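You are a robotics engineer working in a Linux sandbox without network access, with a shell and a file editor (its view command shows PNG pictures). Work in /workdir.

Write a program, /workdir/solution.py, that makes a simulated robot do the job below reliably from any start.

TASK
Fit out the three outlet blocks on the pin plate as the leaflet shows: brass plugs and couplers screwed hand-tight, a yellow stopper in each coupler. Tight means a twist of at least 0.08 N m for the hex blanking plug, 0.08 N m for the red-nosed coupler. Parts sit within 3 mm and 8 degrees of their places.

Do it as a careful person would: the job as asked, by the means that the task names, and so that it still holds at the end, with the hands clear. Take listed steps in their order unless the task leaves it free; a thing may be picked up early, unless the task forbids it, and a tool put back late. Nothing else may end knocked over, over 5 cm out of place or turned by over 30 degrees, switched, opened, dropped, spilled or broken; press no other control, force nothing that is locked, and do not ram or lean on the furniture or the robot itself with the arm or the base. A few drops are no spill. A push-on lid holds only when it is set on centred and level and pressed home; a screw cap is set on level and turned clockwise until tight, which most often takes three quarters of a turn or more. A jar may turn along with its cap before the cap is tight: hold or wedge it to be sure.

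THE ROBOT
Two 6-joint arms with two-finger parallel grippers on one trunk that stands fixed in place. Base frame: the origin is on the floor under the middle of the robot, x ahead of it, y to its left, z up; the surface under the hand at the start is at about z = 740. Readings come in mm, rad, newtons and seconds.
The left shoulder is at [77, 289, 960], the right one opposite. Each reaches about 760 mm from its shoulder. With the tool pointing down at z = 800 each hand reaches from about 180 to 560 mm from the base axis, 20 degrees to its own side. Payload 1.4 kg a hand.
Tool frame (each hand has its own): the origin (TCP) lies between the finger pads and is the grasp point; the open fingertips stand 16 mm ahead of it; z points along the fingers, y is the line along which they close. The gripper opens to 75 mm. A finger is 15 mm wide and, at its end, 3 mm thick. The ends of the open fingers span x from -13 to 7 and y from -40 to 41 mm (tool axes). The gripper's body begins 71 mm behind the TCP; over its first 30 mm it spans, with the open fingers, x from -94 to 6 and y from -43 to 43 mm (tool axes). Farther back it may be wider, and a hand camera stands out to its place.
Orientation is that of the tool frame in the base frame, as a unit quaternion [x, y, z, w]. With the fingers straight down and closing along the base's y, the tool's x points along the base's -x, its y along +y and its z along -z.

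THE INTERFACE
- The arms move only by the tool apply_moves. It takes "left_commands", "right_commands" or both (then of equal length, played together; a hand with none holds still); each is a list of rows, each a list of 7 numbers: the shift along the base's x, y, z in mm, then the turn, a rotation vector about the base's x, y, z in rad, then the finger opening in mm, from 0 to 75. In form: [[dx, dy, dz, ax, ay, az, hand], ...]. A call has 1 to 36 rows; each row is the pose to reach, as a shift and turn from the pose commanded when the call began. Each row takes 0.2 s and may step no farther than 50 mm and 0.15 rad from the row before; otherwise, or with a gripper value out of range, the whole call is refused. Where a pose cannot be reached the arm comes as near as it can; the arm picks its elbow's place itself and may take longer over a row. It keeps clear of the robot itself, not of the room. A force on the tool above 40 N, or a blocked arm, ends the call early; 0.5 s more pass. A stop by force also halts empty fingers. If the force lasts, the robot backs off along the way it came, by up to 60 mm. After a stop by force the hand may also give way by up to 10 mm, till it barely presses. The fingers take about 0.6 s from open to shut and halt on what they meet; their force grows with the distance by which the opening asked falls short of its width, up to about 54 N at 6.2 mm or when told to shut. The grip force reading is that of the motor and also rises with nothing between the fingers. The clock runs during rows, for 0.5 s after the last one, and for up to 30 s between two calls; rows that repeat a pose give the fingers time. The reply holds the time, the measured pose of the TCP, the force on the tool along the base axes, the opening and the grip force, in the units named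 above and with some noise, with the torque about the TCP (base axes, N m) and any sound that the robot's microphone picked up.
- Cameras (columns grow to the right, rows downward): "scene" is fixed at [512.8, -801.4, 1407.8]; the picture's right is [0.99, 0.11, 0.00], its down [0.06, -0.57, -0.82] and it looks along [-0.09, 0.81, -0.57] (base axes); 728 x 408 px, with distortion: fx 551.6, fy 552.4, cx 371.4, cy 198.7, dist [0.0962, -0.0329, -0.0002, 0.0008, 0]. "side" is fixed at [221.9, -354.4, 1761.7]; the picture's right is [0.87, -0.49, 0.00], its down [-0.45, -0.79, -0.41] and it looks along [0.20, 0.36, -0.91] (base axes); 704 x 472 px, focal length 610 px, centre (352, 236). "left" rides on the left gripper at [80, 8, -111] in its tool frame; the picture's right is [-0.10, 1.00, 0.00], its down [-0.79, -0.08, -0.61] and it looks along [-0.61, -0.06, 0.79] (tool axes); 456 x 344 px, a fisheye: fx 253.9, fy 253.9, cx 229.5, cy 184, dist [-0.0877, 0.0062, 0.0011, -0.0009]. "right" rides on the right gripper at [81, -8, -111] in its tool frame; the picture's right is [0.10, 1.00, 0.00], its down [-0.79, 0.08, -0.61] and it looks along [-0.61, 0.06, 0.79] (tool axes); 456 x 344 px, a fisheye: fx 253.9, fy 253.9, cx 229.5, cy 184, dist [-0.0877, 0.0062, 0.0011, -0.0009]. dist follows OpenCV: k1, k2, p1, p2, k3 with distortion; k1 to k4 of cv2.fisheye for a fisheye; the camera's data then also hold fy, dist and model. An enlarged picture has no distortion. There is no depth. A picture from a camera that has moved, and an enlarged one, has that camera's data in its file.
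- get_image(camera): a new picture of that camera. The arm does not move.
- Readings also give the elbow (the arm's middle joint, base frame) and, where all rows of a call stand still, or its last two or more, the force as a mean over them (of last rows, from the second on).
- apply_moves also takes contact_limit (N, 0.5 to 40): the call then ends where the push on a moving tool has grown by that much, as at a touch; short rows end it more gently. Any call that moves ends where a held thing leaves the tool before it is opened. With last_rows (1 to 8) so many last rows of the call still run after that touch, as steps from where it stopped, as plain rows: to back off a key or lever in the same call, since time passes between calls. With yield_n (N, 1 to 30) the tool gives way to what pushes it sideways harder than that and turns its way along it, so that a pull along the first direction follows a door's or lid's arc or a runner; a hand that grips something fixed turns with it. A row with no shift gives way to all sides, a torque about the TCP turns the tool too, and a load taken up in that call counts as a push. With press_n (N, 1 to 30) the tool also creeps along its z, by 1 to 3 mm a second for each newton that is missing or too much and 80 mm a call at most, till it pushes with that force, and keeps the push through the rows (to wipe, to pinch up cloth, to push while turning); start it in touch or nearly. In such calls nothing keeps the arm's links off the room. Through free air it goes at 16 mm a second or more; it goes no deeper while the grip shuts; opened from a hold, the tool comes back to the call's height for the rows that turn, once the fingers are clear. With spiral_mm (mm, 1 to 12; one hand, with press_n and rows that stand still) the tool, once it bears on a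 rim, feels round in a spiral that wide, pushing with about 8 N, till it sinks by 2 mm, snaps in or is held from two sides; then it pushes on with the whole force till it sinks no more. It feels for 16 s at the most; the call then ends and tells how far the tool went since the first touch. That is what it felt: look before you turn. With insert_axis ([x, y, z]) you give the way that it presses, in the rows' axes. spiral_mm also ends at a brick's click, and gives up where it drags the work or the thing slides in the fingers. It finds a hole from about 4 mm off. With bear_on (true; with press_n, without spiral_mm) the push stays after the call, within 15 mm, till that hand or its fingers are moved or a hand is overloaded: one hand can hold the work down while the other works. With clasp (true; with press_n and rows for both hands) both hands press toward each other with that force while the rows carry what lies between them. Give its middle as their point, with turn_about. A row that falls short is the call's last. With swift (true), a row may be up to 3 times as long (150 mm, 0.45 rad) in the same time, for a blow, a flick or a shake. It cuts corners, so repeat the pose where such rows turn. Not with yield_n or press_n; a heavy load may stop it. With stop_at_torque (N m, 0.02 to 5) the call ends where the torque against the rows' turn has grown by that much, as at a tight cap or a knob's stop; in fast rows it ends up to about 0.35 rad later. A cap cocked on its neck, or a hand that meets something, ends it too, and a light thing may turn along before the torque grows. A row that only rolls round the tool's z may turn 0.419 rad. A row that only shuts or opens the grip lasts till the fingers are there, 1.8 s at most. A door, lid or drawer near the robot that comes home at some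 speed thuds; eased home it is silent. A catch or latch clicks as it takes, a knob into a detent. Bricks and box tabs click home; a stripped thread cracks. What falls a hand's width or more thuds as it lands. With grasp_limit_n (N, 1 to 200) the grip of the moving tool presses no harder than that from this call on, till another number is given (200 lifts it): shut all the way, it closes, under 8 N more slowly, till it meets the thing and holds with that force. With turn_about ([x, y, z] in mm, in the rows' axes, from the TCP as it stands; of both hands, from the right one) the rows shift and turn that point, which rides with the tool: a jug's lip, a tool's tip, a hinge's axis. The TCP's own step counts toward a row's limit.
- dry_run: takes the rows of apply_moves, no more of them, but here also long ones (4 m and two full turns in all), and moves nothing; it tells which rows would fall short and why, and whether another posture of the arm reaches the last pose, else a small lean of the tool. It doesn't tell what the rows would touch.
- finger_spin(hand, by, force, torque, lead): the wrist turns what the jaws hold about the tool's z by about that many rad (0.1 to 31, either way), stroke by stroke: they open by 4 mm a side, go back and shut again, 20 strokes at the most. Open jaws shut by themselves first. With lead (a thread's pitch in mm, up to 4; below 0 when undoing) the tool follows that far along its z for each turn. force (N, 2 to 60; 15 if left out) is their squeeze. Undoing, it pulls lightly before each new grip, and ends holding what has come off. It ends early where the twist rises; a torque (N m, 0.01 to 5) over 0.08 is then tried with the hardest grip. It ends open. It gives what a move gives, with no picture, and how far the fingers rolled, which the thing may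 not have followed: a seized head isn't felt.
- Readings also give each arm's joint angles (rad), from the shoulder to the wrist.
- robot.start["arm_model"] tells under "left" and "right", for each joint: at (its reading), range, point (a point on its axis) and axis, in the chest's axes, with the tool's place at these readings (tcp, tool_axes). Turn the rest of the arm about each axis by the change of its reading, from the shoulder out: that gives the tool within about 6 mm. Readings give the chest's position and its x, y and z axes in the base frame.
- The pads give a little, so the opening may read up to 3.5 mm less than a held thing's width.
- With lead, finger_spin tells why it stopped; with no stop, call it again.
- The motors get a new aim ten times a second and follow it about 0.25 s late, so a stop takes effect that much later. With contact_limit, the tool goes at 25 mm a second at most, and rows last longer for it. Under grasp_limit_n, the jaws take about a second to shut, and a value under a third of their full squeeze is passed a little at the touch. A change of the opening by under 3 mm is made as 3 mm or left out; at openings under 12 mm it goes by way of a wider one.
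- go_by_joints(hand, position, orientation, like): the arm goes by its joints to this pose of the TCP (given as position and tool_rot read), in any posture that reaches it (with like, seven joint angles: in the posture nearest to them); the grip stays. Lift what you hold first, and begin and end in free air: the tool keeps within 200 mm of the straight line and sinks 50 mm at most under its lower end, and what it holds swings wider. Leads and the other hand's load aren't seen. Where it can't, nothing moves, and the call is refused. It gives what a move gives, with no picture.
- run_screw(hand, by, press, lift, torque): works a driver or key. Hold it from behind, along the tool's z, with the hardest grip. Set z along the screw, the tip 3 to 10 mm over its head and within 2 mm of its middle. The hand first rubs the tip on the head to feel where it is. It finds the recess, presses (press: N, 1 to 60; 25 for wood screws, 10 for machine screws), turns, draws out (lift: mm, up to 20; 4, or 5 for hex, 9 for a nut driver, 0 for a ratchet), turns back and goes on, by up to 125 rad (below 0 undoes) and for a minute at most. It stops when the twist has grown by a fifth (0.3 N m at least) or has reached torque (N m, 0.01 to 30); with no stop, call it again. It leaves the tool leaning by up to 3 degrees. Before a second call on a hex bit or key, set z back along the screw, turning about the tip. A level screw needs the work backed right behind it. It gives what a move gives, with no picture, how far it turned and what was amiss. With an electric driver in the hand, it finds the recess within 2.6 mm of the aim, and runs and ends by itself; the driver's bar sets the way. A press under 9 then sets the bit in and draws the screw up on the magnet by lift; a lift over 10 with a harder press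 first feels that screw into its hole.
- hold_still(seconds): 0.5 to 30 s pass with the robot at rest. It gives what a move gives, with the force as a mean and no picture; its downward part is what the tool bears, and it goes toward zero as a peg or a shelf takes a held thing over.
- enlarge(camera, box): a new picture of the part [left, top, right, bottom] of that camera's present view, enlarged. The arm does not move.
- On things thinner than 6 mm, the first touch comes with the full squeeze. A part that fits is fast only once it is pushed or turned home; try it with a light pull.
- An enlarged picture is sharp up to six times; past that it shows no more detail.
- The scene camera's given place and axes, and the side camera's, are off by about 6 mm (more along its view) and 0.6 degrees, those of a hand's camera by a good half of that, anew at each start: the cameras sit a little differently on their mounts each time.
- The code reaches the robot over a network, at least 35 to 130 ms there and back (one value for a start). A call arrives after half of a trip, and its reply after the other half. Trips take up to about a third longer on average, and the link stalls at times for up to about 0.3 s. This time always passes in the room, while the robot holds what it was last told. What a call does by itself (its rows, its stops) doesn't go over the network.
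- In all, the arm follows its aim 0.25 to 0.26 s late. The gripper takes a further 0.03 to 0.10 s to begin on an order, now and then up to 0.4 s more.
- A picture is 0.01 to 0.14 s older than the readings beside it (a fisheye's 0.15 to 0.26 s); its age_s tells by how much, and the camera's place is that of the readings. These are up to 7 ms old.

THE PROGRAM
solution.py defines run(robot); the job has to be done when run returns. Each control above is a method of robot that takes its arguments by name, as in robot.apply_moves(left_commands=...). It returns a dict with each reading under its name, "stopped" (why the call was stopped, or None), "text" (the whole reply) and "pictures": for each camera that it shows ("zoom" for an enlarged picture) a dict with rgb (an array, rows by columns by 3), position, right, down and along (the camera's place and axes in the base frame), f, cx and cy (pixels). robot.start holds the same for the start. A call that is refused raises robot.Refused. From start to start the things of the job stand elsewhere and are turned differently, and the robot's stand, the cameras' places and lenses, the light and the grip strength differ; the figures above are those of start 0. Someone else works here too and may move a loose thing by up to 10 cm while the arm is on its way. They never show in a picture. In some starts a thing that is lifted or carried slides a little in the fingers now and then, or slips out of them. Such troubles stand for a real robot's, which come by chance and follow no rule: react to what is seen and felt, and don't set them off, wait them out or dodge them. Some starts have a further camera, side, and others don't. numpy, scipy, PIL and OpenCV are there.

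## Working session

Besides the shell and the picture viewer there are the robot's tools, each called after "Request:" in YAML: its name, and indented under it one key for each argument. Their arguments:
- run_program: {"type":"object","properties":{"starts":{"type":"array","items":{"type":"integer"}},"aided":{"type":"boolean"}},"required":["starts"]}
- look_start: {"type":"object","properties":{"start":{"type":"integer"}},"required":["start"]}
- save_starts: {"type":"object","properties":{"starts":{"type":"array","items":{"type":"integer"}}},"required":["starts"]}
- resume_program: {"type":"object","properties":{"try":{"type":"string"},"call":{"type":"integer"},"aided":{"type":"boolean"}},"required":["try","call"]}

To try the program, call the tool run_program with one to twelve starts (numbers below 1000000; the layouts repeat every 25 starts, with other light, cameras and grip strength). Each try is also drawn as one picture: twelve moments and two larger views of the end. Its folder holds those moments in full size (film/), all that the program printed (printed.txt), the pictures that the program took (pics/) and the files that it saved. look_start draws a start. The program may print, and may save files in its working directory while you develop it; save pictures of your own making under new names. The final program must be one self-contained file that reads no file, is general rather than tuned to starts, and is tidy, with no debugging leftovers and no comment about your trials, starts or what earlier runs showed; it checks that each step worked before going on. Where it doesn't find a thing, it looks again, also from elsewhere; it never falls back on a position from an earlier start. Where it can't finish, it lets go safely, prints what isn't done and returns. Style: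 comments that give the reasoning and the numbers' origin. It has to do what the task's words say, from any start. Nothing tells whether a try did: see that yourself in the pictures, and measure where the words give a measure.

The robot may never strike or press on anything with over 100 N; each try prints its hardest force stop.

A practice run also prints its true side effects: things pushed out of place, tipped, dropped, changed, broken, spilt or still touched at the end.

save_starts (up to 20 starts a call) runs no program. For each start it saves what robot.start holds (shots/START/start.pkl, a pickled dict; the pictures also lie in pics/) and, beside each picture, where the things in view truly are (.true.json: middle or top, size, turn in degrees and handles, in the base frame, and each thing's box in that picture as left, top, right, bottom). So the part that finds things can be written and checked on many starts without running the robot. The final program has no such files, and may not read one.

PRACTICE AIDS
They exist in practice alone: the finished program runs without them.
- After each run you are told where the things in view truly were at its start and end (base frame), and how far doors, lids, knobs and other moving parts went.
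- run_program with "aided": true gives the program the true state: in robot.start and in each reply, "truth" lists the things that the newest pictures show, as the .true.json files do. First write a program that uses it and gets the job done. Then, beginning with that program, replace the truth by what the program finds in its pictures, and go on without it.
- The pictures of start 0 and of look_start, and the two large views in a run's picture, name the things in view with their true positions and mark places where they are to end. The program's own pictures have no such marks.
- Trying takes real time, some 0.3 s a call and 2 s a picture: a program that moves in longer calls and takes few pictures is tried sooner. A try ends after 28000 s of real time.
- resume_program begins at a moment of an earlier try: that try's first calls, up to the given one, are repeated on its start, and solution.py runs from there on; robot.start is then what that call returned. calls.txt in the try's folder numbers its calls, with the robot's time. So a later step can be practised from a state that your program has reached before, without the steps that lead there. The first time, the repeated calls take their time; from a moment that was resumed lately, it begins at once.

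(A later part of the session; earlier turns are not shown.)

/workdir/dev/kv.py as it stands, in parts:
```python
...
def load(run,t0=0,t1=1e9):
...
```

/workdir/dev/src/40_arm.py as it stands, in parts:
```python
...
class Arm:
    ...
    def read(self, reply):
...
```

Request:
run_program:
  starts: [60,66,69,56,68,55,74,67]
  aided: true

```text
start 60: the program ran to its end; ended at 1789 s after 922 calls; force stops 0; side effects: none; picture: runs/030_start60/film.png
truly, at the start (base frame, mm): twin-port outlet block middle [518.0, 335.0, 765.0], turned 0.0 degrees; yellow dust stopper middle [334.0, 2.0, 761.0], turned -55.0 degrees; twin-port outlet block middle [518.0, 422.0, 765.0], turned 0.0 degrees; yellow dust stopper middle [364.0, 42.0, 761.0], turned -130.0 degrees; twin-port outlet block middle [318.0, 295.0, 765.0], turned 116.0 degrees; yellow dust stopper middle [360.0, -150.0, 761.0], turned -90.0 degrees; hex blanking plug middle [613.0, -56.0, 751.0], turned -127.0 degrees; red-nosed coupler middle [630.0, 37.0, 749.0], turned 170.0 degrees; hex blanking plug middle [568.0, -17.0, 763.0], turned 83.0 degrees; red-nosed coupler middle [631.0, 88.0, 749.0], turned -156.0 degrees; hex blanking plug middle [255.0, -142.0, 751.0], turned 167.0 degrees; red-nosed coupler middle [627.0, -140.0, 749.0], turned 46.0 degrees; outlet parts board middle [445.0, 135.0, 749.0], turned -90.0 degrees; pin plate middle [487.0, 135.0, 762.0], turned -90.0 degrees
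truly, at the end (base frame, mm): twin-port outlet block middle [483.0, 135.0, 776.0], turned 0.0 degrees; yellow dust stopper middle [515.0, 135.0, 833.0], turned 8.0 degrees; twin-port outlet block middle [483.0, 219.0, 776.0], turned 0.0 degrees; yellow dust stopper middle [514.0, 219.0, 833.0], turned 173.0 degrees; twin-port outlet block middle [484.0, 50.0, 776.0], turned 1.0 degrees; yellow dust stopper middle [515.0, 50.0, 833.0], turned -75.0 degrees; hex blanking plug middle [475.0, 135.0, 792.0], turned 45.0 degrees; red-nosed coupler middle [515.0, 135.0, 807.0], turned -43.0 degrees; hex blanking plug middle [475.0, 219.0, 792.0], turned 180.0 degrees; red-nosed coupler middle [515.0, 219.0, 807.0], turned 92.0 degrees; hex blanking plug middle [475.0, 49.0, 792.0], turned 61.0 degrees; red-nosed coupler middle [515.0, 50.0, 807.0], turned 123.0 degrees

start 66: the program ran to its end; ended at 1225 s after 642 calls; force stops 0; side effects: none; picture: runs/030_start66/film.png
truly, at the start (base frame, mm): twin-port outlet block middle [418.0, 185.0, 765.0], turned 0.0 degrees; yellow dust stopper middle [175.0, -199.0, 749.0], turned 101.0 degrees; twin-port outlet block middle [418.0, 272.0, 765.0], turned 0.0 degrees; yellow dust stopper middle [266.0, -82.0, 761.0], turned 31.0 degrees; twin-port outlet block middle [190.0, 152.0, 764.0], turned 104.0 degrees; yellow dust stopper middle [260.0, -300.0, 761.0], turned -90.0 degrees; hex blanking plug middle [512.0, -144.0, 751.0], turned 123.0 degrees; red-nosed coupler middle [525.0, -61.0, 749.0], turned 16.0 degrees; hex blanking plug middle [345.0, -245.0, 763.0], turned -90.0 degrees; red-nosed coupler middle [482.0, -273.0, 762.0], turned -19.0 degrees; hex blanking plug middle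 [181.0, -352.0, 749.0], turned 96.0 degrees; red-nosed coupler middle [430.0, -300.0, 777.0], turned -90.0 degrees; pin plate middle [387.0, -15.0, 762.0], turned -90.0 degrees; outlet parts board middle [345.0, -15.0, 749.0], turned -90.0 degrees; outlet block leaflet middle [672.0, -36.0, 873.0], turned -90.0 degrees
truly, at the end (base frame, mm): twin-port outlet block middle [383.0, -15.0, 776.0], turned 1.0 degrees; yellow dust stopper middle [175.0, -199.0, 749.0], turned 101.0 degrees; twin-port outlet block middle [384.0, 70.0, 776.0], turned 0.0 degrees; yellow dust stopper middle [416.0, 70.0, 833.0], turned 100.0 degrees; twin-port outlet block middle [185.0, 151.0, 762.0], turned 100.0 degrees; yellow dust stopper middle [415.0, -14.0, 833.0], turned -112.0 degrees; hex blanking plug middle [375.0, -15.0, 792.0], turned -165.0 degrees; red-nosed coupler middle [525.0, -61.0, 749.0], turned 16.0 degrees; hex blanking plug middle [376.0, 70.0, 792.0], turned 90.0 degrees; red-nosed coupler middle [415.0, -15.0, 807.0], turned -126.0 degrees; hex blanking plug middle [181.0, -352.0, 749.0], turned 96.0 degrees; red-nosed coupler middle [416.0, 70.0, 807.0], turned -4.0 degrees
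With the block of the right outlet: the arm stopped: out of reach.
With the block of the right outlet: the arm stopped: out of reach.
With the block of the right outlet: the arm stopped: out of reach.
With the block of the right outlet: the arm stopped: out of reach.
With the block of the right outlet: the arm stopped: out of reach.
With the block of the right outlet: the arm stopped: out of reach.
With the block of the right outlet: the arm stopped: out of reach.
With the block of the right outlet: the arm stopped: out of reach.
Not done: the block of the right outlet.
Not done: the plug of the right outlet.
Not done: the coupler of the right outlet.
Not done: the stopper of the right outlet.

start 69: the program ran to its end; ended at 1908 s after 989 calls; force stops 0; side effects: none; picture: runs/030_start69/film.png
truly, at the start (base frame, mm): twin-port outlet block middle [418.0, 235.0, 765.0], turned 0.0 degrees; yellow dust stopper middle [211.0, -195.0, 761.0], turned 180.0 degrees; twin-port outlet block middle [418.0, 322.0, 765.0], turned 0.0 degrees; yellow dust stopper middle [209.0, -41.0, 761.0], turned -149.0 degrees; twin-port outlet block middle [216.0, 49.0, 765.0], turned -2.0 degrees; yellow dust stopper middle [260.0, -250.0, 761.0], turned -90.0 degrees; hex blanking plug middle [520.0, -32.0, 751.0], turned 53.0 degrees; red-nosed coupler middle [471.0, -76.0, 762.0], turned -62.0 degrees; hex blanking plug middle [525.0, -193.0, 751.0], turned -77.0 degrees; red-nosed coupler middle [476.0, -129.0, 761.0], turned 165.0 degrees; hex blanking plug middle [450.0, -305.0, 751.0], turned 147.0 degrees; red-nosed coupler middle [182.0, -261.0, 757.0], turned -53.0 degrees; outlet parts board middle [345.0, 35.0, 749.0], turned -90.0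 degrees; pin plate middle [387.0, 35.0, 762.0], turned -90.0 degrees
truly, at the end (base frame, mm): twin-port outlet block middle [383.0, 34.0, 776.0], turned 0.0 degrees; yellow dust stopper middle [415.0, -51.0, 833.0], turned 92.0 degrees; twin-port outlet block middle [383.0, -50.0, 776.0], turned -1.0 degrees; yellow dust stopper middle [415.0, 121.0, 833.0], turned -103.0 degrees; twin-port outlet block middle [383.0, 120.0, 776.0], turned 1.0 degrees; yellow dust stopper middle [414.0, 34.0, 833.0], turned 34.0 degrees; hex blanking plug middle [375.0, 120.0, 792.0], turned 106.0 degrees; red-nosed coupler middle [415.0, -50.0, 807.0], turned -160.0 degrees; hex blanking plug middle [375.0, 34.0, 792.0], turned 15.0 degrees; red-nosed coupler middle [415.0, 35.0, 807.0], turned 36.0 degrees; hex blanking plug middle [375.0, -50.0, 793.0], turned -85.0 degrees; red-nosed coupler middle [415.0, 121.0, 807.0], turned -93.0 degrees
With the coupler of the middle outlet: the arm stopped: stopped in row 5 (left hand): the held thing left the tool; the commanded pose is now the measured one.
With the stopper of the left outlet: a stopper seems to leave no room for the fingers.
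With the stopper of the left outlet: the fingers have no proper hold of the stopper.

start 56: the program ran to its end; ended at 2177 s after 1229 calls; force stops 0; side effects: none; picture: runs/030_start56/film.png
truly, at the start (base frame, mm): twin-port outlet block middle [518.0, 285.0, 765.0], turned 0.0 degrees; yellow dust stopper middle [343.0, -34.0, 761.0], turned 98.0 degrees; twin-port outlet block middle [518.0, 372.0, 765.0], turned 0.0 degrees; yellow dust stopper middle [384.0, -7.0, 761.0], turned -170.0 degrees; twin-port outlet block middle [392.0, 353.0, 765.0], turned 15.0 degrees; yellow dust stopper middle [360.0, -200.0, 761.0], turned -90.0 degrees; hex blanking plug middle [570.0, -5.0, 763.0], turned 92.0 degrees; red-nosed coupler middle [591.0, -97.0, 762.0], turned 60.0 degrees; hex blanking plug middle [609.0, -20.0, 751.0], turned 80.0 degrees; red-nosed coupler middle [582.0, 47.0, 762.0], turned -155.0 degrees; hex blanking plug middle [265.0, 48.0, 749.0], turned -84.0 degrees; red-nosed coupler middle [553.0, -241.0, 762.0], turned 89.0 degrees; outlet parts board middle [445.0, 85.0, 749.0], turned -90.0 degrees; pin plate middle [487.0, 85.0, 762.0], turned -90.0 degrees
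truly, at the end (base frame, mm): twin-port outlet block middle [483.0, 85.0, 776.0], turned 0.0 degrees; yellow dust stopper middle [515.0, 171.0, 833.0], turned 45.0 degrees; twin-port outlet block middle [636.0, 67.0, 770.0], turned 172.0 degrees; yellow dust stopper middle [514.0, 86.0, 833.0], turned -173.0 degrees; twin-port outlet block middle [483.0, 170.0, 776.0], turned 1.0 degrees; yellow dust stopper middle [360.0, -200.0, 761.0], turned -90.0 degrees; hex blanking plug middle [475.0, 85.0, 792.0], turned 150.0 degrees; red-nosed coupler middle [551.0, 330.0, 777.0], turned 173.0 degrees; hex blanking plug middle [641.0, 50.0, 769.0], turned -8.0 degrees; red-nosed coupler middle [514.0, 171.0, 807.0], turned -84.0 degrees; hex blanking plug middle [474.0, 170.0, 792.0], turned 75.0 degrees; red-nosed coupler middle [515.0, 85.0, 807.0], turned -37.0 degrees
With the plug of the left outlet: a plug is no longer where it was.
With the plug of the left outlet: a plug is no longer where it was.
With the plug of the left outlet: a plug is no longer where it was.
With the plug of the middle outlet: a plug is no longer where it was.
With the plug of the middle outlet: a plug is no longer where it was.
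With the coupler of the right outlet: the arm stopped: stopped in row 9 (right hand): the held thing left the tool; the commanded pose is now the measured one.
With the coupler of the right outlet: the coupler of the right outlet did not go in.
With the coupler of the right outlet: the coupler of the right outlet did not go in.
With the coupler of the right outlet: the coupler of the right outlet did not go in.
With the coupler of the right outlet: the coupler of the right outlet did not go in.
With the coupler of the right outlet: the coupler of the right outlet did not go in.
With the coupler of the right outlet: the coupler of the right outlet did not go in.
With the coupler of the right outlet: the coupler of the right outlet did not go in.
Not done: the coupler of the right outlet.
Not done: the stopper of the right outlet.

start 68: the program ran to its end; ended at 2953 s after 1772 calls; force stops 0; side effects: none; picture: runs/030_start68/film.png
truly, at the start (base frame, mm): twin-port outlet block middle [518.0, 285.0, 765.0], turned 0.0 degrees; yellow dust stopper middle [338.0, -1.0, 761.0], turned -63.0 degrees; twin-port outlet block middle [518.0, 372.0, 765.0], turned 0.0 degrees; yellow dust stopper middle [257.0, -120.0, 749.0], turned -91.0 degrees; twin-port outlet block middle [302.0, 304.0, 765.0], turned -149.0 degrees; yellow dust stopper middle [360.0, -200.0, 761.0], turned -90.0 degrees; hex blanking plug middle [445.0, -90.0, 763.0], turned -90.0 degrees; red-nosed coupler middle [630.0, 16.0, 750.0], turned -56.0 degrees; hex blanking plug middle [570.0, -122.0, 763.0], turned -76.0 degrees; red-nosed coupler middle [573.0, 73.0, 762.0], turned -118.0 degrees; hex blanking plug middle [558.0, -266.0, 749.0], turned -3.0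 degrees; red-nosed coupler middle [605.0, -201.0, 758.0], turned 79.0 degrees; outlet parts board middle [445.0, 85.0, 749.0], turned -90.0 degrees; pin plate middle [487.0, 85.0, 762.0], turned -90.0 degrees
truly, at the end (base frame, mm): twin-port outlet block middle [483.0, 85.0, 776.0], turned 1.0 degrees; yellow dust stopper middle [515.0, 170.0, 833.0], turned -15.0 degrees; twin-port outlet block middle [483.0, 169.0, 776.0], turned 1.0 degrees; yellow dust stopper middle [531.0, -145.0, 763.0], turned 144.0 degrees; twin-port outlet block middle [483.0, 0.0, 776.0], turned 1.0 degrees; yellow dust stopper middle [515.0, 86.0, 833.0], turned -66.0 degrees; hex blanking plug middle [475.0, 169.0, 792.0], turned 1.0 degrees; red-nosed coupler middle [515.0, 170.0, 807.0], turned 58.0 degrees; hex blanking plug middle [475.0, 84.0, 792.0], turned 61.0 degrees; red-nosed coupler middle [515.0, 85.0, 807.0], turned 151.0 degrees; hex blanking plug middle [475.0, -1.0, 793.0], turned -172.0 degrees; red-nosed coupler middle [515.0, 0.0, 807.0], turned 140.0 degrees
With the plug of the right outlet: the fingers have no proper hold of the plug.
With the coupler of the right outlet: the coupler of the right outlet did not go in.
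With the stopper of the right outlet: the arm stopped: stopped in row 4 (right hand): the held thing left the tool; the commanded pose is now the measured one.
With the stopper of the right outlet: a stopper is no longer where it was.
With the stopper of the right outlet: no stopper is to be found.
With the stopper of the right outlet: no stopper is to be found.
With the stopper of the right outlet: no stopper is to be found.
With the stopper of the right outlet: no stopper is to be found.
With the stopper of the right outlet: no stopper is to be found.
With the stopper of the right outlet: no stopper is to be found.
Not done: the stopper of the right outlet.

start 55: the program ran to its end; ended at 2221 s after 1276 calls; force stops 0; side effects: none; picture: runs/030_start55/film.png
truly, at the start (base frame, mm): twin-port outlet block middle [518.0, 335.0, 765.0], turned 0.0 degrees; yellow dust stopper middle [355.0, -2.0, 761.0], turned -103.0 degrees; twin-port outlet block middle [518.0, 422.0, 765.0], turned 0.0 degrees; yellow dust stopper middle [404.0, 76.0, 761.0], turned 108.0 degrees; twin-port outlet block middle [315.0, 278.0, 765.0], turned 21.0 degrees; yellow dust stopper middle [360.0, -150.0, 761.0], turned -90.0 degrees; hex blanking plug middle [445.0, -40.0, 763.0], turned -90.0 degrees; red-nosed coupler middle [593.0, 28.0, 762.0], turned 25.0 degrees; hex blanking plug middle [627.0, 69.0, 751.0], turned 33.0 degrees; red-nosed coupler middle [618.0, -102.0, 750.0], turned -151.0 degrees; hex blanking plug middle [626.0, -171.0, 749.0], turned -97.0 degrees; red-nosed coupler middle [311.0, -105.0, 762.0], turned 23.0 degrees; outlet parts board middle [445.0, 135.0, 749.0], turned -90.0 degrees; pin plate middle [487.0, 135.0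, 762.0], turned -90.0 degrees
truly, at the end (base frame, mm): twin-port outlet block middle [483.0, 220.0, 776.0], turned 1.0 degrees; yellow dust stopper middle [515.0, 220.0, 833.0], turned -53.0 degrees; twin-port outlet block middle [483.0, 50.0, 776.0], turned 1.0 degrees; yellow dust stopper middle [514.0, 51.0, 833.0], turned 103.0 degrees; twin-port outlet block middle [483.0, 135.0, 776.0], turned -1.0 degrees; yellow dust stopper middle [360.0, -150.0, 761.0], turned -90.0 degrees; hex blanking plug middle [475.0, 219.0, 792.0], turned 15.0 degrees; red-nosed coupler middle [631.0, 41.0, 749.0], turned -163.0 degrees; hex blanking plug middle [475.0, 135.0, 792.0], turned 179.0 degrees; red-nosed coupler middle [515.0, 50.0, 807.0], turned 139.0 degrees; hex blanking plug middle [475.0, 50.0, 792.0], turned -58.0 degrees; red-nosed coupler middle [515.0, 220.0, 807.0], turned 145.0 degrees
With the block of the left outlet: a coupler seems to leave no room for the fingers.
With the block of the left outlet: a coupler seems to leave no room for the fingers.
With the block of the left outlet: a coupler seems to leave no room for the fingers.
With the block of the left outlet: a coupler seems to leave no room for the fingers.
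With the block of the left outlet: a coupler seems to leave no room for the fingers.
With the block of the left outlet: a coupler seems to leave no room for the fingers.
With the block of the middle outlet: the arm stopped: stopped in row 10 (left hand): the held thing left the tool; the commanded pose is now the measured one.
With the coupler of the middle outlet: a coupler looks different from every side.
With the coupler of the middle outlet: a coupler looks different from every side.
With the coupler of the middle outlet: a coupler looks different from every side.
With the coupler of the middle outlet: a coupler looks different from every side.
With the coupler of the middle outlet: a coupler looks different from every side.
With the coupler of the middle outlet: a coupler looks different from every side.
With the coupler of the middle outlet: a coupler looks different from every side.
With the coupler of the middle outlet: a coupler looks different from every side.
With the stopper of the left outlet: a stopper seems to leave no room for the fingers.
With the stopper of the left outlet: the stopper of the left outlet did not go in.
Not done: the coupler of the middle outlet.
Not done: the stopper of the middle outlet.

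start 74: the program ran to its end; ended at 1692 s after 874 calls; force stops 0; side effects: none; picture: runs/030_start74/film.png
truly, at the start (base frame, mm): twin-port outlet block middle [418.0, 185.0, 765.0], turned 0.0 degrees; yellow dust stopper middle [284.0, -139.0, 761.0], turned 178.0 degrees; twin-port outlet block middle [418.0, 272.0, 765.0], turned 0.0 degrees; yellow dust stopper middle [288.0, -87.0, 761.0], turned -158.0 degrees; twin-port outlet block middle [218.0, 165.0, 765.0], turned 163.0 degrees; yellow dust stopper middle [260.0, -300.0, 761.0], turned -90.0 degrees; hex blanking plug middle [491.0, -137.0, 763.0], turned -13.0 degrees; red-nosed coupler middle [430.0, -190.0, 777.0], turned -90.0 degrees; hex blanking plug middle [492.0, -246.0, 763.0], turned -86.0 degrees; red-nosed coupler middle [534.0, -51.0, 749.0], turned 138.0 degrees; hex blanking plug middle [345.0, -300.0, 763.0], turned -90.0 degrees; red-nosed coupler middle [180.0, -253.0, 749.0], turned 1.0 degrees; pin plate middle [387.0, -15.0, 762.0], turned -90.0 degrees; outlet parts board middle [345.0, -15.0, 749.0], turned -90.0 degrees; outlet block leaflet middle [676.0, -18.0, 873.0], turned -94.0 degrees
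truly, at the end (base frame, mm): twin-port outlet block middle [384.0, -15.0, 776.0], turned -1.0 degrees; yellow dust stopper middle [415.0, -100.0, 833.0], turned 111.0 degrees; twin-port outlet block middle [383.0, 70.0, 776.0], turned 1.0 degrees; yellow dust stopper middle [414.0, 71.0, 833.0], turned -91.0 degrees; twin-port outlet block middle [383.0, -100.0, 776.0], turned -1.0 degrees; yellow dust stopper middle [415.0, -15.0, 833.0], turned -162.0 degrees; hex blanking plug middle [375.0, 70.0, 792.0], turned 90.0 degrees; red-nosed coupler middle [415.0, 71.0, 807.0], turned -75.0 degrees; hex blanking plug middle [375.0, -99.0, 792.0], turned 90.0 degrees; red-nosed coupler middle [415.0, -15.0, 807.0], turned 22.0 degrees; hex blanking plug middle [375.0, -14.0, 792.0], turned 75.0 degrees; red-nosed coupler middle [415.0, -100.0, 807.0], turned -177.0 degrees
With the coupler of the middle outlet: the coupler of the middle outlet did not go in.

start 67: the program ran to its end; ended at 2000 s after 1097 calls; force stops 0; side effects: none; picture: runs/030_start67/film.png
truly, at the start (base frame, mm): twin-port outlet block middle [468.0, 135.0, 765.0], turned 0.0 degrees; yellow dust stopper middle [212.0, -156.0, 749.0], turned 87.0 degrees; twin-port outlet block middle [468.0, 222.0, 765.0], turned 0.0 degrees; yellow dust stopper middle [317.0, -173.0, 761.0], turned -3.0 degrees; twin-port outlet block middle [254.0, 89.0, 765.0], turned 0.0 degrees; yellow dust stopper middle [310.0, -350.0, 761.0], turned -90.0 degrees; hex blanking plug middle [556.0, -126.0, 751.0], turned 3.0 degrees; red-nosed coupler middle [519.0, -176.0, 762.0], turned -126.0 degrees; hex blanking plug middle [580.0, -248.0, 751.0], turned 70.0 degrees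; red-nosed coupler middle [534.0, -259.0, 761.0], turned 145.0 degrees; hex blanking plug middle [271.0, -82.0, 763.0], turned -118.0 degrees; red-nosed coupler middle [204.0, -296.0, 749.0], turned 154.0 degrees; outlet parts board middle [395.0, -65.0, 749.0], turned -90.0 degrees; pin plate middle [437.0, -65.0, 762.0], turned -90.0 degrees
truly, at the end (base frame, mm): twin-port outlet block middle [433.0, 20.0, 776.0], turned 1.0 degrees; yellow dust stopper middle [466.0, -150.0, 833.0], turned 93.0 degrees; twin-port outlet block middle [434.0, -66.0, 776.0], turned 0.0 degrees; yellow dust stopper middle [464.0, 21.0, 833.0], turned 35.0 degrees; twin-port outlet block middle [434.0, -151.0, 776.0], turned 0.0 degrees; yellow dust stopper middle [465.0, -65.0, 833.0], turned 2.0 degrees; hex blanking plug middle [425.0, -66.0, 792.0], turned 134.0 degrees; red-nosed coupler middle [465.0, 21.0, 807.0], turned -150.0 degrees; hex blanking plug middle [425.0, 20.0, 792.0], turned -164.0 degrees; red-nosed coupler middle [465.0, -65.0, 807.0], turned -121.0 degrees; hex blanking plug middle [426.0, -151.0, 792.0], turned 15.0 degrees; red-nosed coupler middle [466.0, -150.0, 807.0], turned 39.0 degrees
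With the plug of the left outlet: a plug is no longer where it was.
With the plug of the right outlet: the arm stopped: stopped in row 6 (right hand): the held thing left the tool; the commanded pose is now the measured one.
With the plug of the right outlet: it stands proud.
With the coupler of the right outlet: the arm stopped: out of reach.
With the stopper of the right outlet: the arm stopped: stopped in row 8 (right hand): the held thing left the tool; the commanded pose is now the measured one.
```

```bash
cd /workdir; ls -la --time-style=full-iso runs/030_start56 | awk '{print $5,$7,$9}' | cut -c1-60 | tr '\n' ';' | sed 's/\.[0-9]\{9\}//g'; echo; grep -h "deck" runs/030_*/log.txt | cut -c1-120;  grep -n "TROUBLE\|SLOT\|TRUE NEW\|!!" runs/030_start56/log.txt | grep -v "torque" | cut -c1-170 | head -80
```

```text
  ;4096 07:36:52 .;4096 06:29:23 ..;28666 00:00:00 calls.txt;4096 07:36:52 film;1485257 00:00:00 film.png;24814586 06:37:30 kept00.pkl;16494920 06:42:19 kept01.pkl;8892649 06:47:24 kept02.pkl;3421210 06:53:10 kept03.pkl;6113237 07:06:56 kept04.pkl;7152540 07:10:45 kept05.pkl;19579830 07:20:44 kept06.pkl;23817040 07:30:14 kept07.pkl;18317166 07:36:01 kept08.pkl;111863 07:36:06 log.txt;36864 07:36:01 pics;1185 07:36:06 printed.txt;9895 06:31:39 slot0.state;10116 06:34:44 slot1.state;10228 07:34:35 slot10.state;10110 06:36:07 slot2.state;10104 06:37:46 slot3.state;10099 06:45:30 slot4.state;10093 06:52:01 slot5.state;10246 06:58:20 slot6.state;10241 07:06:31 slot7.state;10235 07:15:35 slot8.state;10360 07:31:43 slot9.state;110586 06:29:23 solution.py;
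  80   deck 98 0.55 moved 6.81 base [-444.9 -153.3    0. ] yaw 0.07
  72   deck 95 0.60 moved 6.41 base [-445.3  -74.8    0. ] yaw 0.01
  73   deck 47 0.73 moved -2.59 base [-443.4 -138.1    0. ] yaw 0.09
  75   deck 204 0.88 moved -3.33 base [-345.     5.5    0. ] yaw 0.01
  78   deck 77 0.72 moved -9.06 base [-394.8   68.4    0. ] yaw 0.11
 107   deck 103 0.67 moved -6.30 base [-446.   -91.7    0. ] yaw -0.17
 116   deck 250 0.77 moved 12.20 base [-344.6  -22.4    0. ] yaw -0.01
  61   deck 85 0.81 moved 0.24 base [-344.9   -3.1    0. ] yaw 0.00
96:  72 SLOT 0 the block of the left outlet
160: 173 SLOT 1 the block of the middle outlet
193: 211 SLOT 2 the block of the right outlet
230: 257 SLOT 3 the plug of the left outlet
239: 266 TROUBLE a plug is no longer where it was
263: 294 TROUBLE a plug is no longer where it was
306: 364 TROUBLE a plug is no longer where it was
388: 603 SLOT 4 the plug of the middle outlet
397: 612 TROUBLE a plug is no longer where it was
419: 639 TROUBLE a plug is no longer where it was
475: 836 SLOT 5 the plug of the right outlet
521:1028 SLOT 6 the coupler of the left outlet
572:1219 TRUE NEW PLACE block [ 96. -93. 817.] tilt 93
573:1219 TRUE NEW PLACE plug [112. -88. 824.] tilt 93
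574:1220 TRUE NEW PLACE block [191. -17. 770.] tilt 89
575:1220 TRUE NEW PLACE plug [196. -35. 769.] tilt 89
584:1229 SLOT 7 the coupler of the middle outlet
678:1511 SLOT 8 the coupler of the right outlet
717:1575 TRUE NEW PLACE coupler [  -3. -258.  767.] tilt 89
718:1578       !! stopped in row 9 (right hand): the held thing left the tool; the commanded pose is now the measured one []
719:1578 TROUBLE the arm stopped: stopped in row 9 (right hand): the held thing left the tool; the commanded pose is now the measured one
805:1705 TROUBLE the coupler of the right outlet did not go in
840:1741 TROUBLE the coupler of the right outlet did not go in
898:1816 TROUBLE the coupler of the right outlet did not go in
934:1852 TROUBLE the coupler of the right outlet did not go in
990:1928 TROUBLE the coupler of the right outlet did not go in
1046:2003 TROUBLE the coupler of the right outlet did not go in
1081:2039 TROUBLE the coupler of the right outlet did not go in
1083:2043 SLOT 9 the stopper of the left outlet
1149:2125 SLOT 10 the stopper of the middle outlet
```

```bash
cd /workdir && sed -n 521,584p runs/030_start56/log.txt | grep -v "slide\|locate" | sed -e 's/  */ /g' -e 's/\[ /[/g' | cut -c1-200; grep -n "" runs/030_start56/calls.txt | awk '$0 ~ / 12(0|1|2)[0-9]\./' | head -20
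```

```text
1028 SLOT 6 the coupler of the left outlet
1028 pick left cost 0.63 coupler at [-110.3 161.5 776.2] tilt 2 dir -50 | true coupler off [0.7 -0.5 -0.8] yaw 135 tilt 0 yaw -80 lean 30 cant 0 pinch [0. -0. 35.7] axis [-0.5 0. -0.9]
1028 travel right [0. 0. 0.] 0.00
1039 swept right q [-33. 1. 99. 80. 90. -32.] short [-0.1 0.4 -0. 0. 0.1 -0.3] t 1039.60
1039 travel left [0. 0. 0.] 0.00
1044 swept left q [2. 5. 127. 44. 63. -76.] short [-0. -0.5 0. 0.1 -0.3 0.2] t 1044.70
1044 again [0.54, 0.55] coupler at [-111. 161.4 776.9] tilt 1 dir 8 | true coupler off [-0. -0.6 -0.1] yaw 135 tilt 0 moved [-0.7 -0.2 0.7]
1044 take cost 0.63 yaw -82 lean 30 cant 0 pinch [0. -0. 35.7] axis [-0.5 0. -0.9]
1048 again [0.48] coupler at [-111. 162.3 777.2] tilt 0 dir 3 | true coupler off [-0. 0.3 0.2] yaw 135 tilt 0 moved [-0. 0.9 0.4]
1051 at grasp [-0.5 0.9 -0.3]
1052 shut [-0.8 0.6 -1.2] w 18.20
1055 gauge [0.39, 0.42] shift [-1.4 -0.1 2.4] turn [-0.5 2.3 0.4] pinch [0.2 2.9 35.5] w 18.20 coupler at [-112.9 159.3 846.2] tilt 2 dir 8 | true coupler off [0.1 -1.7 -0.8] yaw 135 tilt 0
1055 release cost 3.24 fit 1.30
1055 fit the coupler of the left outlet left yaw 60 lean 32 cant -1
1055 travel left [0. 0. 0.] 0.00
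1067 swept left q [24. 45. 61. 70. 124. 84.] short [-0. -0.2 0.3 -0.7 0. -0.3] t 1067.40
1067 gauge [0.63, 0.59] shift [-0.1 0. -0.1] turn [-0. -0.2 0. ] pinch [0.2 2.9 35.4] w 18.20 coupler at [66.6 87.3 877.8] tilt 0 dir 150 | true coupler off [0.6 1.3 -0.2] yaw -82 tilt 2
1070 gauge [0.26, 0.21] shift [-0. 0. -0.] turn [0.1 -0.2 -0.1] pinch [0.2 2.9 35.4] w 18.20 coupler at [70. 83.5 827.9] tilt 1 dir 150 | true coupler off [1. 1.5 -0.1] yaw -82 tilt 2
1070 register [0.6 -1. 13.2] tilt [-0.7 0.1] yaw 150.97
1074 gauge [0.59, 0.56] shift [-0.1 0. 0.2] turn [-0.1 0.2 0.1] pinch [0.2 3.2 35.5] w 18.20 coupler at [69.9 84.8 813.6] tilt 0 dir 150 | true coupler off [1.9 3.8 -0.4] yaw -83 tilt 2
1074 register [-0.3 -1.5 -0.9] tilt [-0. 0.2] yaw 149.97
1080 gauge [0.53, 0.5] shift [-0. -0.1 0. ] turn [-0.1 0.1 0. ] pinch [0.3 3.2 35.5] w 18.20 coupler at [69.3 87.2 813.6] tilt 1 dir 150 | true coupler off [1.3 2.2 -0.4] yaw -83 tilt 3
1080 register [-0.8 2. -1. ] tilt [0.1 -0.6] yaw 150.46
1088 gauge [0.49, 0.45] shift [0.3 -0.1 -0.2] turn [0.2 0.7 -0.1] pinch [0.4 2.9 35.5] w 18.20 coupler at [70.1 83.8 811.4] tilt 1 dir 150 | true coupler off [1.1 -0.2 -0.6] yaw -85 tilt 2
1088 register [0.8 1. -4.5] tilt [1.1 1.8] yaw 148.90
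1093 stroke 0 True [0. 120.] height 4.06 [0.4 0.2 5.4] w 18.20 T [1.6 3. -0.1] lag [-0.3 1.4 0. 2. 0.3 -0.6]
1106 stroke 1 True [0. 120.] height 3.61 [0.6 -0.6 6.5] w 18.60 T [-1.3 -1.4 0.5] lag [-0.1 1.8 -0.2 1.6 0.4 -0.9]
1119 stroke 2 True [0. 120.] height 3.17 [0.7 -0.6 5.8] w 18.60 T [-1.7 -1.7 0.3] lag [-0. 1.6 0.2 1.2 0.7 -0.3]
1132 stroke 3 True [0. 120.] height 2.73 [0.6 -1.1 5.4] w 18.20 T [0.2 2. 0.6] lag [-0.2 1.8 -0.2 1.7 0.4 -1. ]
1145 stroke 4 True [0. 120.] height 2.28 [1. -0.8 5.6] w 18.60 T [-1.2 -1.6 0.6] lag [-0.2 1.9 -0.1 1.5 0.3 -0.4]
1158 stroke 5 True [0. 120.] height 1.84 [0.7 -1.3 5.2] w 18.60 T [-0.5 -0.9 0.3] lag [-0.3 1.8 0.1 1.4 0.2 -1. ]
1171 stroke 6 True [0. 120.] height 1.40 [0.3 -0.8 4.6] w 18.20 T [-1.3 0.1 0. ] lag [-0.3 1.7 0.3 0.9 0.2 -0.7]
1188 stroke 7 True [0. 120.] height 0.95 [0.5 -0.9 4.8] w 18.60 T [-1.5 -1.5 0.1] lag [-0.2 1.8 0.1 1.2 0.4 -0.8]
1206 stroke 8 True [0. 120.] height 0.51 [0.8 -1. 3.5] w 18.60 T [-0.5 -1.7 1.2] lag [-0.2 1.7 0.1 1.4 0.3 -1.1]
1216 !! stopped in row 3 (left hand): the torque grew by the amount asked; the commanded pose is now the measured one []
1216 stroke 9 False [0. 3.7] height 0.50 [1.7 1. 3.4] w 18.20 T [0. 0.3 -0.3] lag [0. 0. 0. 0. 0. 0.]
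1219 TRUE NEW PLACE block [96. -93. 817.] tilt 93
1219 TRUE NEW PLACE plug [112. -88. 824.] tilt 93
1220 TRUE NEW PLACE block [191. -17. 770.] tilt 89
1220 TRUE NEW PLACE plug [196. -35. 769.] tilt 89
1221 !! stopped in row 3 (left hand): the torque grew by the amount asked; the commanded pose is now the measured one []
1221 stroke 10 False [3.7 6.7] height 0.49 [1.4 1.4 0.5] w 18.60 T [0.5 0.1 0.2] lag [0. 0. 0. 0. 0. 0.]
1227 travel left [0. 0. 0.] 0.00
1229 swept left q [21. 41. 69. 67. 120. 81.] short [-0.2 -0.8 0.9 -0.9 -0.3 -0.2] t 1229.20
1229 inspect 0.59 [-0.3 0.3 -0.1] slant 0.66 coupler at [69.7 85.3 807. ] tilt 2 dir 138 | true coupler off [-0.3 -0.7 -0. ] yaw -84 tilt 0
1229 checkpoint slot7 after call 650
1229 SLOT 7 the coupler of the middle outlet
634:634 1206.3 s apply_moves
635:635 1207.1 s apply_moves
636:636 1208.3 s apply_moves
637:637 1213.6 s apply_moves
638:638 1214.8 s apply_moves
639:639 1216.0 s apply_moves
640:640 1217.0 s apply_moves
641:641 1218.2 s apply_moves
642:642 1219.4 s apply_moves
643:643 1220.6 s apply_moves
644:644 1221.8 s apply_moves
645:645 1223.0 s apply_moves
646:646 1226.0 s apply_moves
647:647 1227.3 s apply_moves
648:648 1229.2 s apply_moves
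649:649 1229.3 s get_image
650:650 1229.5 s enlarge
```

```bash
cd /workdir && python3 dev/kv.py 030_start56 1085 1229 locate fitted plain
```

```text
4 [('locate', 1088), ('locate', 1229), ('locate', 1229), ('fitted', 1229)]
```

View /tmp/kv.png

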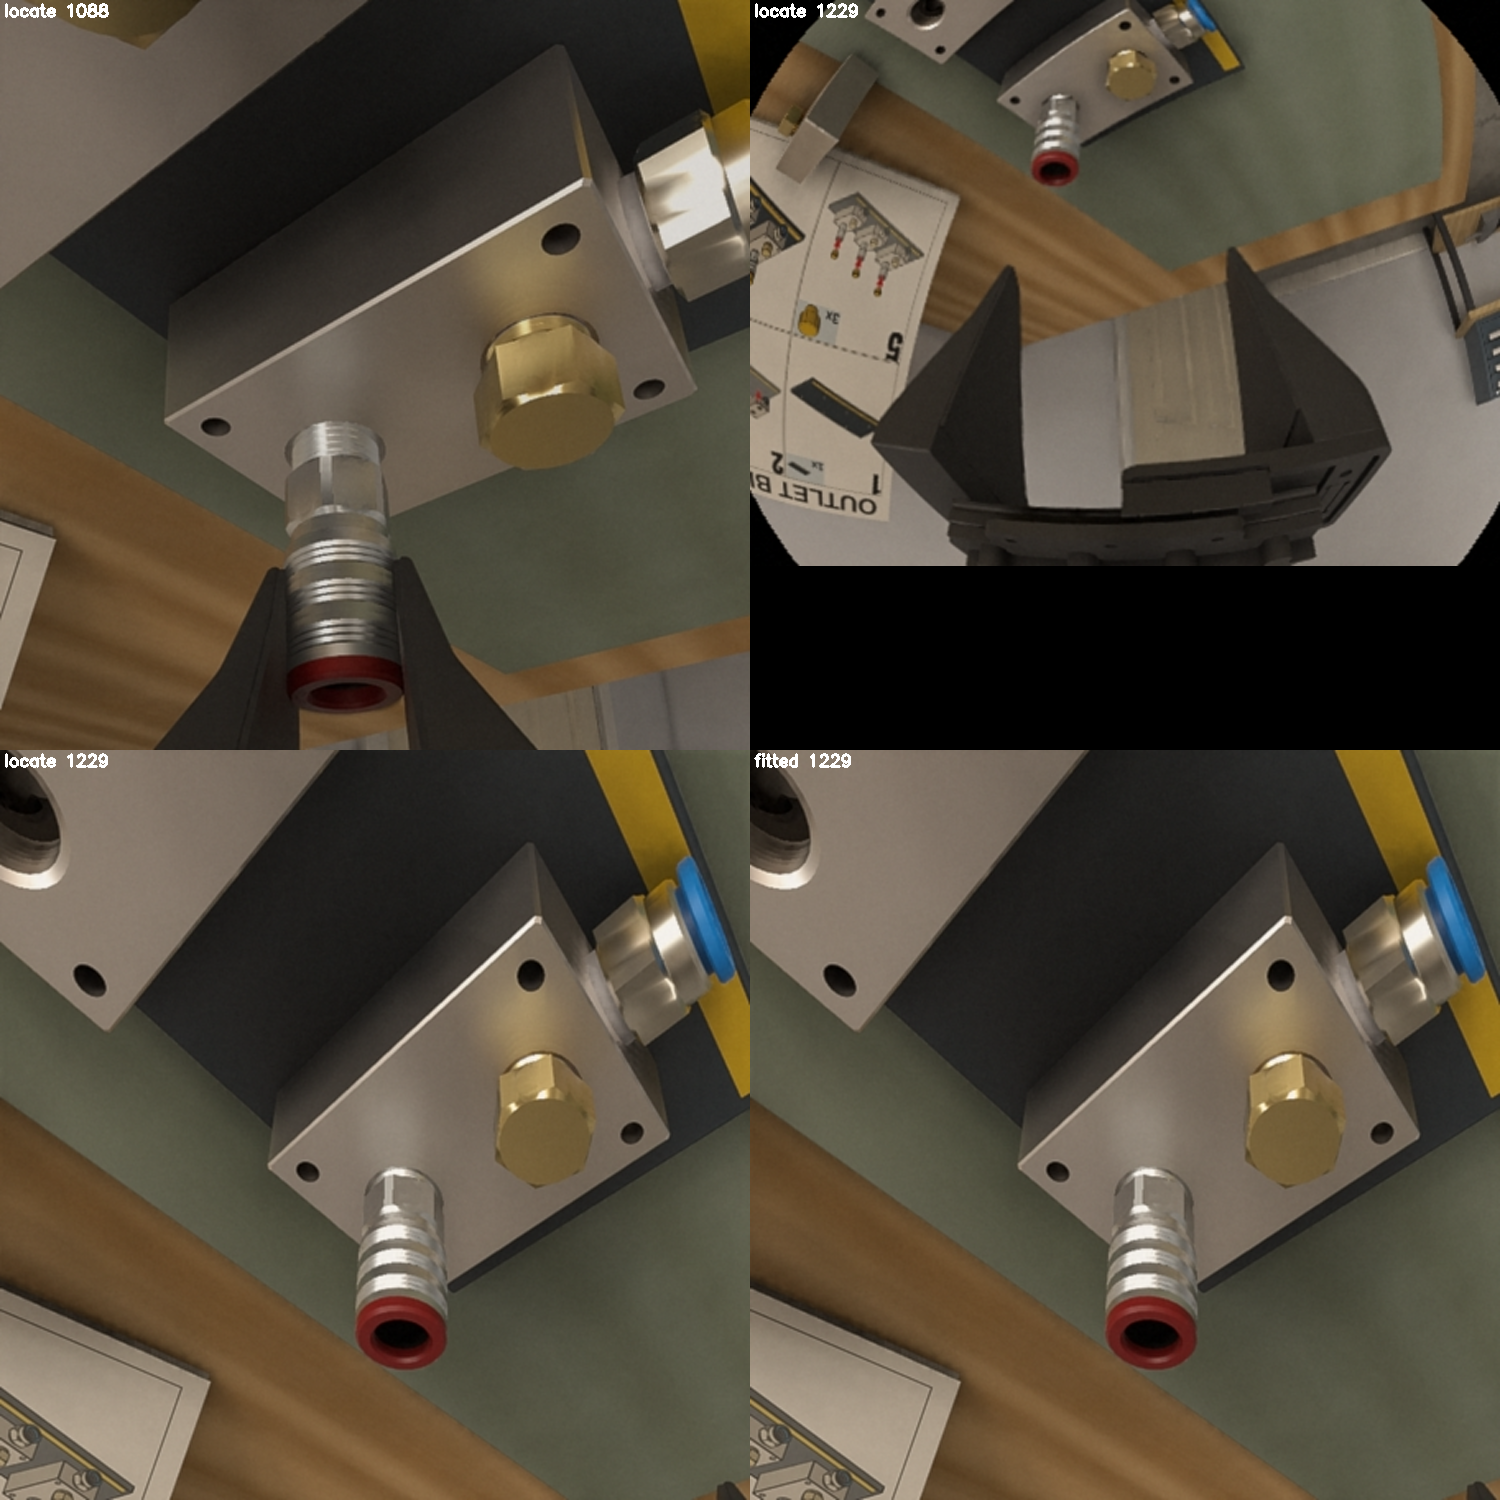

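```bash
cd /workdir && sed -n 490,520p runs/030_start56/log.txt | grep -v "slide\|locate\|gauge" | sed -e 's/  */ /g' -e 's/\[ /[/g' | cut -c1-170; ls runs/030_start56/film | head -30 | tr '\n' ' '; python3 - <<'E'
import sys; sys.argv=['x']; __name__='m'
exec(open('/workdir/dev/kv.py').read())
last=None
for d in load('030_start56',240,1240):
    s=[(t['name'][:4],t['centre'],t['yaw'],t['tilt']) for t in d['truth'] if t['name'][:4] in('twin','hex ') and abs(t['centre'][1]-0)<15 and 460<t['centre'][0]<500]
    if s!=last: print(int(d['t']),s)
    last=s
E
```

```text
 864 fit the plug of the right outlet right yaw 90 lean 40 cant 0
 864 travel right [0. 0. 30.] 0.03
 869 swept right q [28. 44. 71. 46. 56. -56.] short [-0.2 -0. 0. 0.3 -0. -0. ] t 869.60
 872 register [-0.7 -1. 10.8] tilt [0.3 0.5] yaw -179.85
 877 register [-0.1 -0.5 -2.9] tilt [-0.4 0.1] yaw 179.43
 882 stroke 0 True [0. 120.] height 4.06 [0.7 0.1 3.9] w 18.20 T [-1. 0.8 -0.1] lag [-0. 1.8 -0.3 1.3 -0.7 0.4]
 896 stroke 1 True [0. 120.] height 3.61 [-0.6 1.2 5.1] w 17.90 T [-0.3 -0.4 0.1] lag [0.1 1.8 -0.2 1.2 -0.6 0.5]
 911 stroke 2 True [0. 120.] height 3.17 [0.5 -0.1 4.9] w 17.90 T [-0.3 -1.1 0.3] lag [0.2 1.8 -0.2 1.2 -0.9 0.8]
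 925 stroke 3 True [0. 120.] height 2.73 [-0.4 0.3 4.3] w 17.90 T [-0.9 -0.2 0.1] lag [0.1 2. -0.5 1.5 -0.8 0.7]
 939 stroke 4 True [0. 120.] height 2.28 [-0. 0.9 4.9] w 17.90 T [0. 0.3 0.2] lag [0.1 1.9 -0.1 1.2 -0.8 0.8]
 954 stroke 5 True [0. 120.] height 1.84 [0.1 0.4 3.2] w 17.90 T [0.3 -0.4 0.3] lag [0. 1.5 0.4 0.7 -1.1 0.4]
 968 stroke 6 True [0. 120.] height 1.40 [0.6 0.6 2.8] w 17.90 T [0.2 -0.9 0.1] lag [0.2 1.5 0.5 0.7 -0.8 0.3]
 985 stroke 7 True [0. 120.] height 0.95 [-0.7 1. 2.3] w 17.90 T [0.3 -0.7 0.3] lag [0.1 1.6 0.2 0.8 -0.7 0.4]
1002 stroke 8 True [0. 120.] height 0.51 [0. 1. 1.6] w 17.90 T [-0.1 0.8 1. ] lag [0.2 1.6 0.2 1.1 -0.5 1. ]
1013 !! stopped in row 3 (right hand): the torque grew by the amount asked; the commanded pose is now the measured one []
1013 stroke 9 False [0. 6.9] height 0.48 [1. 1.4 3. ] w 18.20 T [0.4 0.1 0.2] lag [0. 0. 0. 0. 0. 0.]
1020 !! stopped in row 3 (right hand): the torque grew by the amount asked; the commanded pose is now the measured one []
1020 stroke 10 False [6.9 9.4] height 0.48 [1.3 3.1 3.6] w 18.60 T [0.8 0. 0.9] lag [0. 0. 0. 0. 0. 0.]
1025 travel right [0. 0. 0.] 0.00
1028 swept right q [29. 40. 74. 44. 76. -28.] short [0. -0.4 0. 0.1 0.4 -0.5] t 1028.30
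1028 inspect 0.37 [-0.2 0.1 0.7] slant 0.73 plug at [29.6 -84.9 793.7] tilt 0 dir 175 | true plug off [-0.4 -0.9 1.7] yaw 115 tilt 0
1028 checkpoint slot6 after call 561
00_0s.png 01_54s.png 02_116s.png 03_187s.png 04_292s.png 05_463s.png 06_757s.png 07_940s.png 08_1166s.png 09_1439s.png 10_1784s.png 11_2177s.png 241 [('twin', [482.0, 1.0, 783.0], 0.0, 0)]
245 [('twin', [483.0, 1.0, 778.0], 0.0, 0)]
247 [('twin', [483.0, 1.0, 776.0], 0.0, 0)]
869 [('twin', [483.0, 1.0, 776.0], 0.0, 0), ('hex ', [474.0, 0.0, 863.0], 134.0, 0)]
869 [('twin', [483.0, 1.0, 776.0], 0.0, 0), ('hex ', [474.0, 0.0, 863.0], 133.0, 0)]
872 [('twin', [483.0, 1.0, 776.0], 0.0, 0), ('hex ', [474.0, 1.0, 810.0], 133.0, 0)]
877 [('twin', [483.0, 1.0, 776.0], 0.0, 0), ('hex ', [474.0, 1.0, 797.0], 117.0, 0)]
1028 [('twin', [483.0, 0.0, 776.0], -1.0, 0), ('hex ', [475.0, 1.0, 792.0], 115.0, 0)]
1229 []
```

View /workdir/runs/030_start56/film.png

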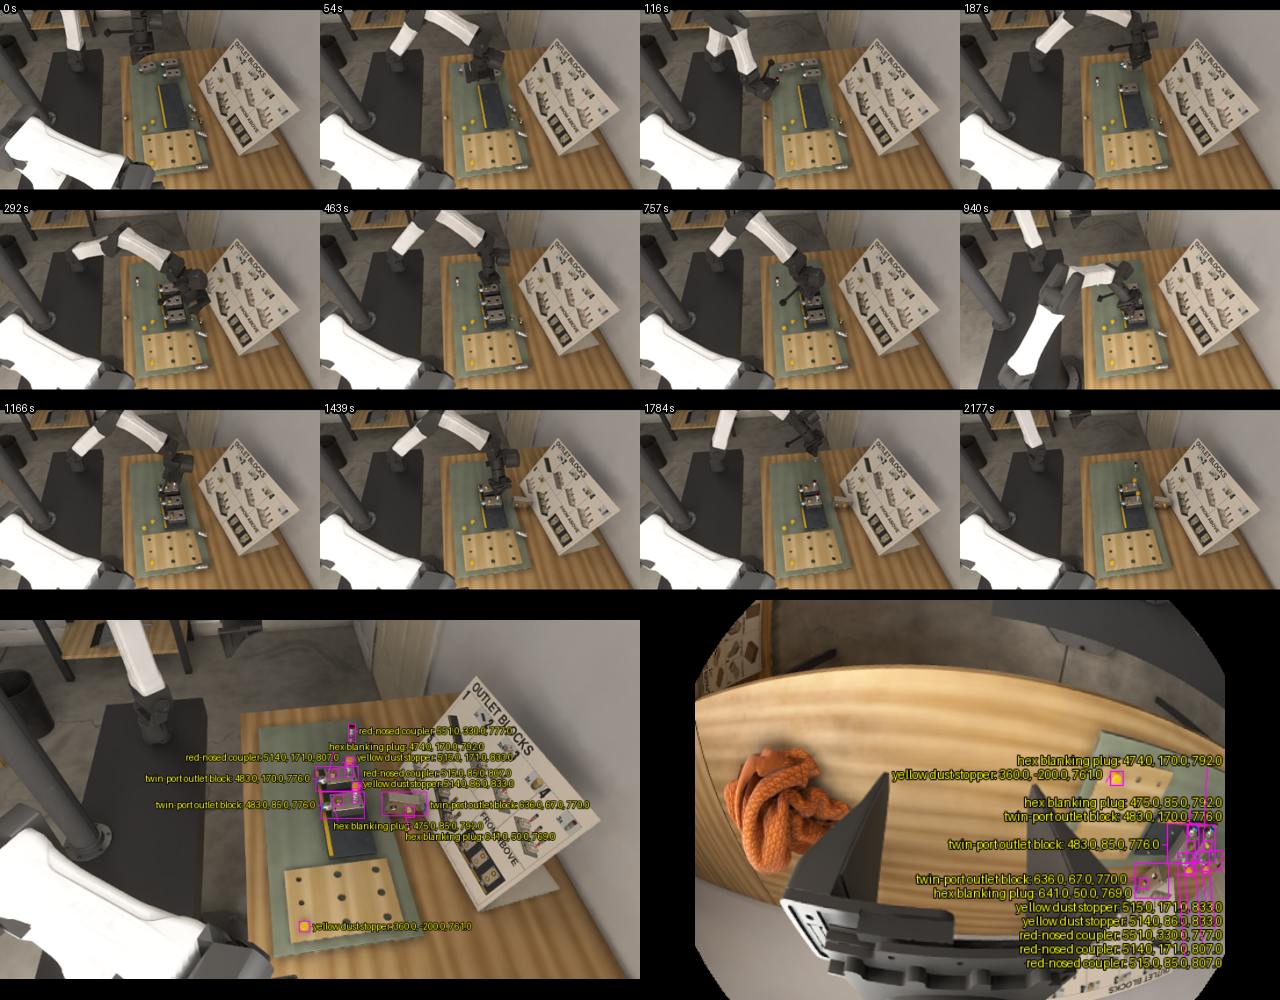

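```bash
cd /workdir && for d in runs/030_* runs/028_*; do echo $d; grep -h "TRUE NEW\|left the tool; the commanded pose is now the measured one \[" $d/log.txt | sed -e 's/  */ /g' -e 's/TRUE NEW PLACE//' -e 's/!!.*/SLIP/' | cut -c1-70 | head -14 | tr '\n' ';'; echo; done; grep -h "sound\|hear" runs/030_*/log.txt | cut -c1-200 | head
```

```text
runs/030_start55
 476 SLIP;1429  coupler [186. -94. 749.] tilt 89;
runs/030_start56
1219  block [ 96. -93. 817.] tilt 93;1219  plug [112. -88. 824.] tilt 93;1220  block [191. -17. 770.] tilt 89;1220  plug [196. -35. 769.] tilt 89;1575  coupler [ -3. -258. 767.] tilt 89;1578 SLIP;
runs/030_start60

runs/030_start66

runs/030_start67
 238  plug [-81. -58. 761.] tilt 90; 621  plug [-70. -42. 761.] tilt 90; 623 SLIP; 817  coupler [ 129. -106. 761.] tilt 89;1925  stopper [ 133. -221. 762.] tilt 1;1928 SLIP;
runs/030_start68
1961  stopper [ 86. -230. 763.] tilt 55;1963 SLIP;
runs/030_start69
1177 SLIP;1717  stopper [-84. -98. 761.] tilt 0;
runs/030_start74

runs/028_start25

runs/028_start26

runs/028_start27

runs/028_start28
 63  block [-17. 265. 765.] tilt 0;
runs/028_start30
 158 SLIP;
runs/028_start32

runs/028_start33
1385  coupler [202. 70. 750.] tilt 90;
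runs/028_start38
```

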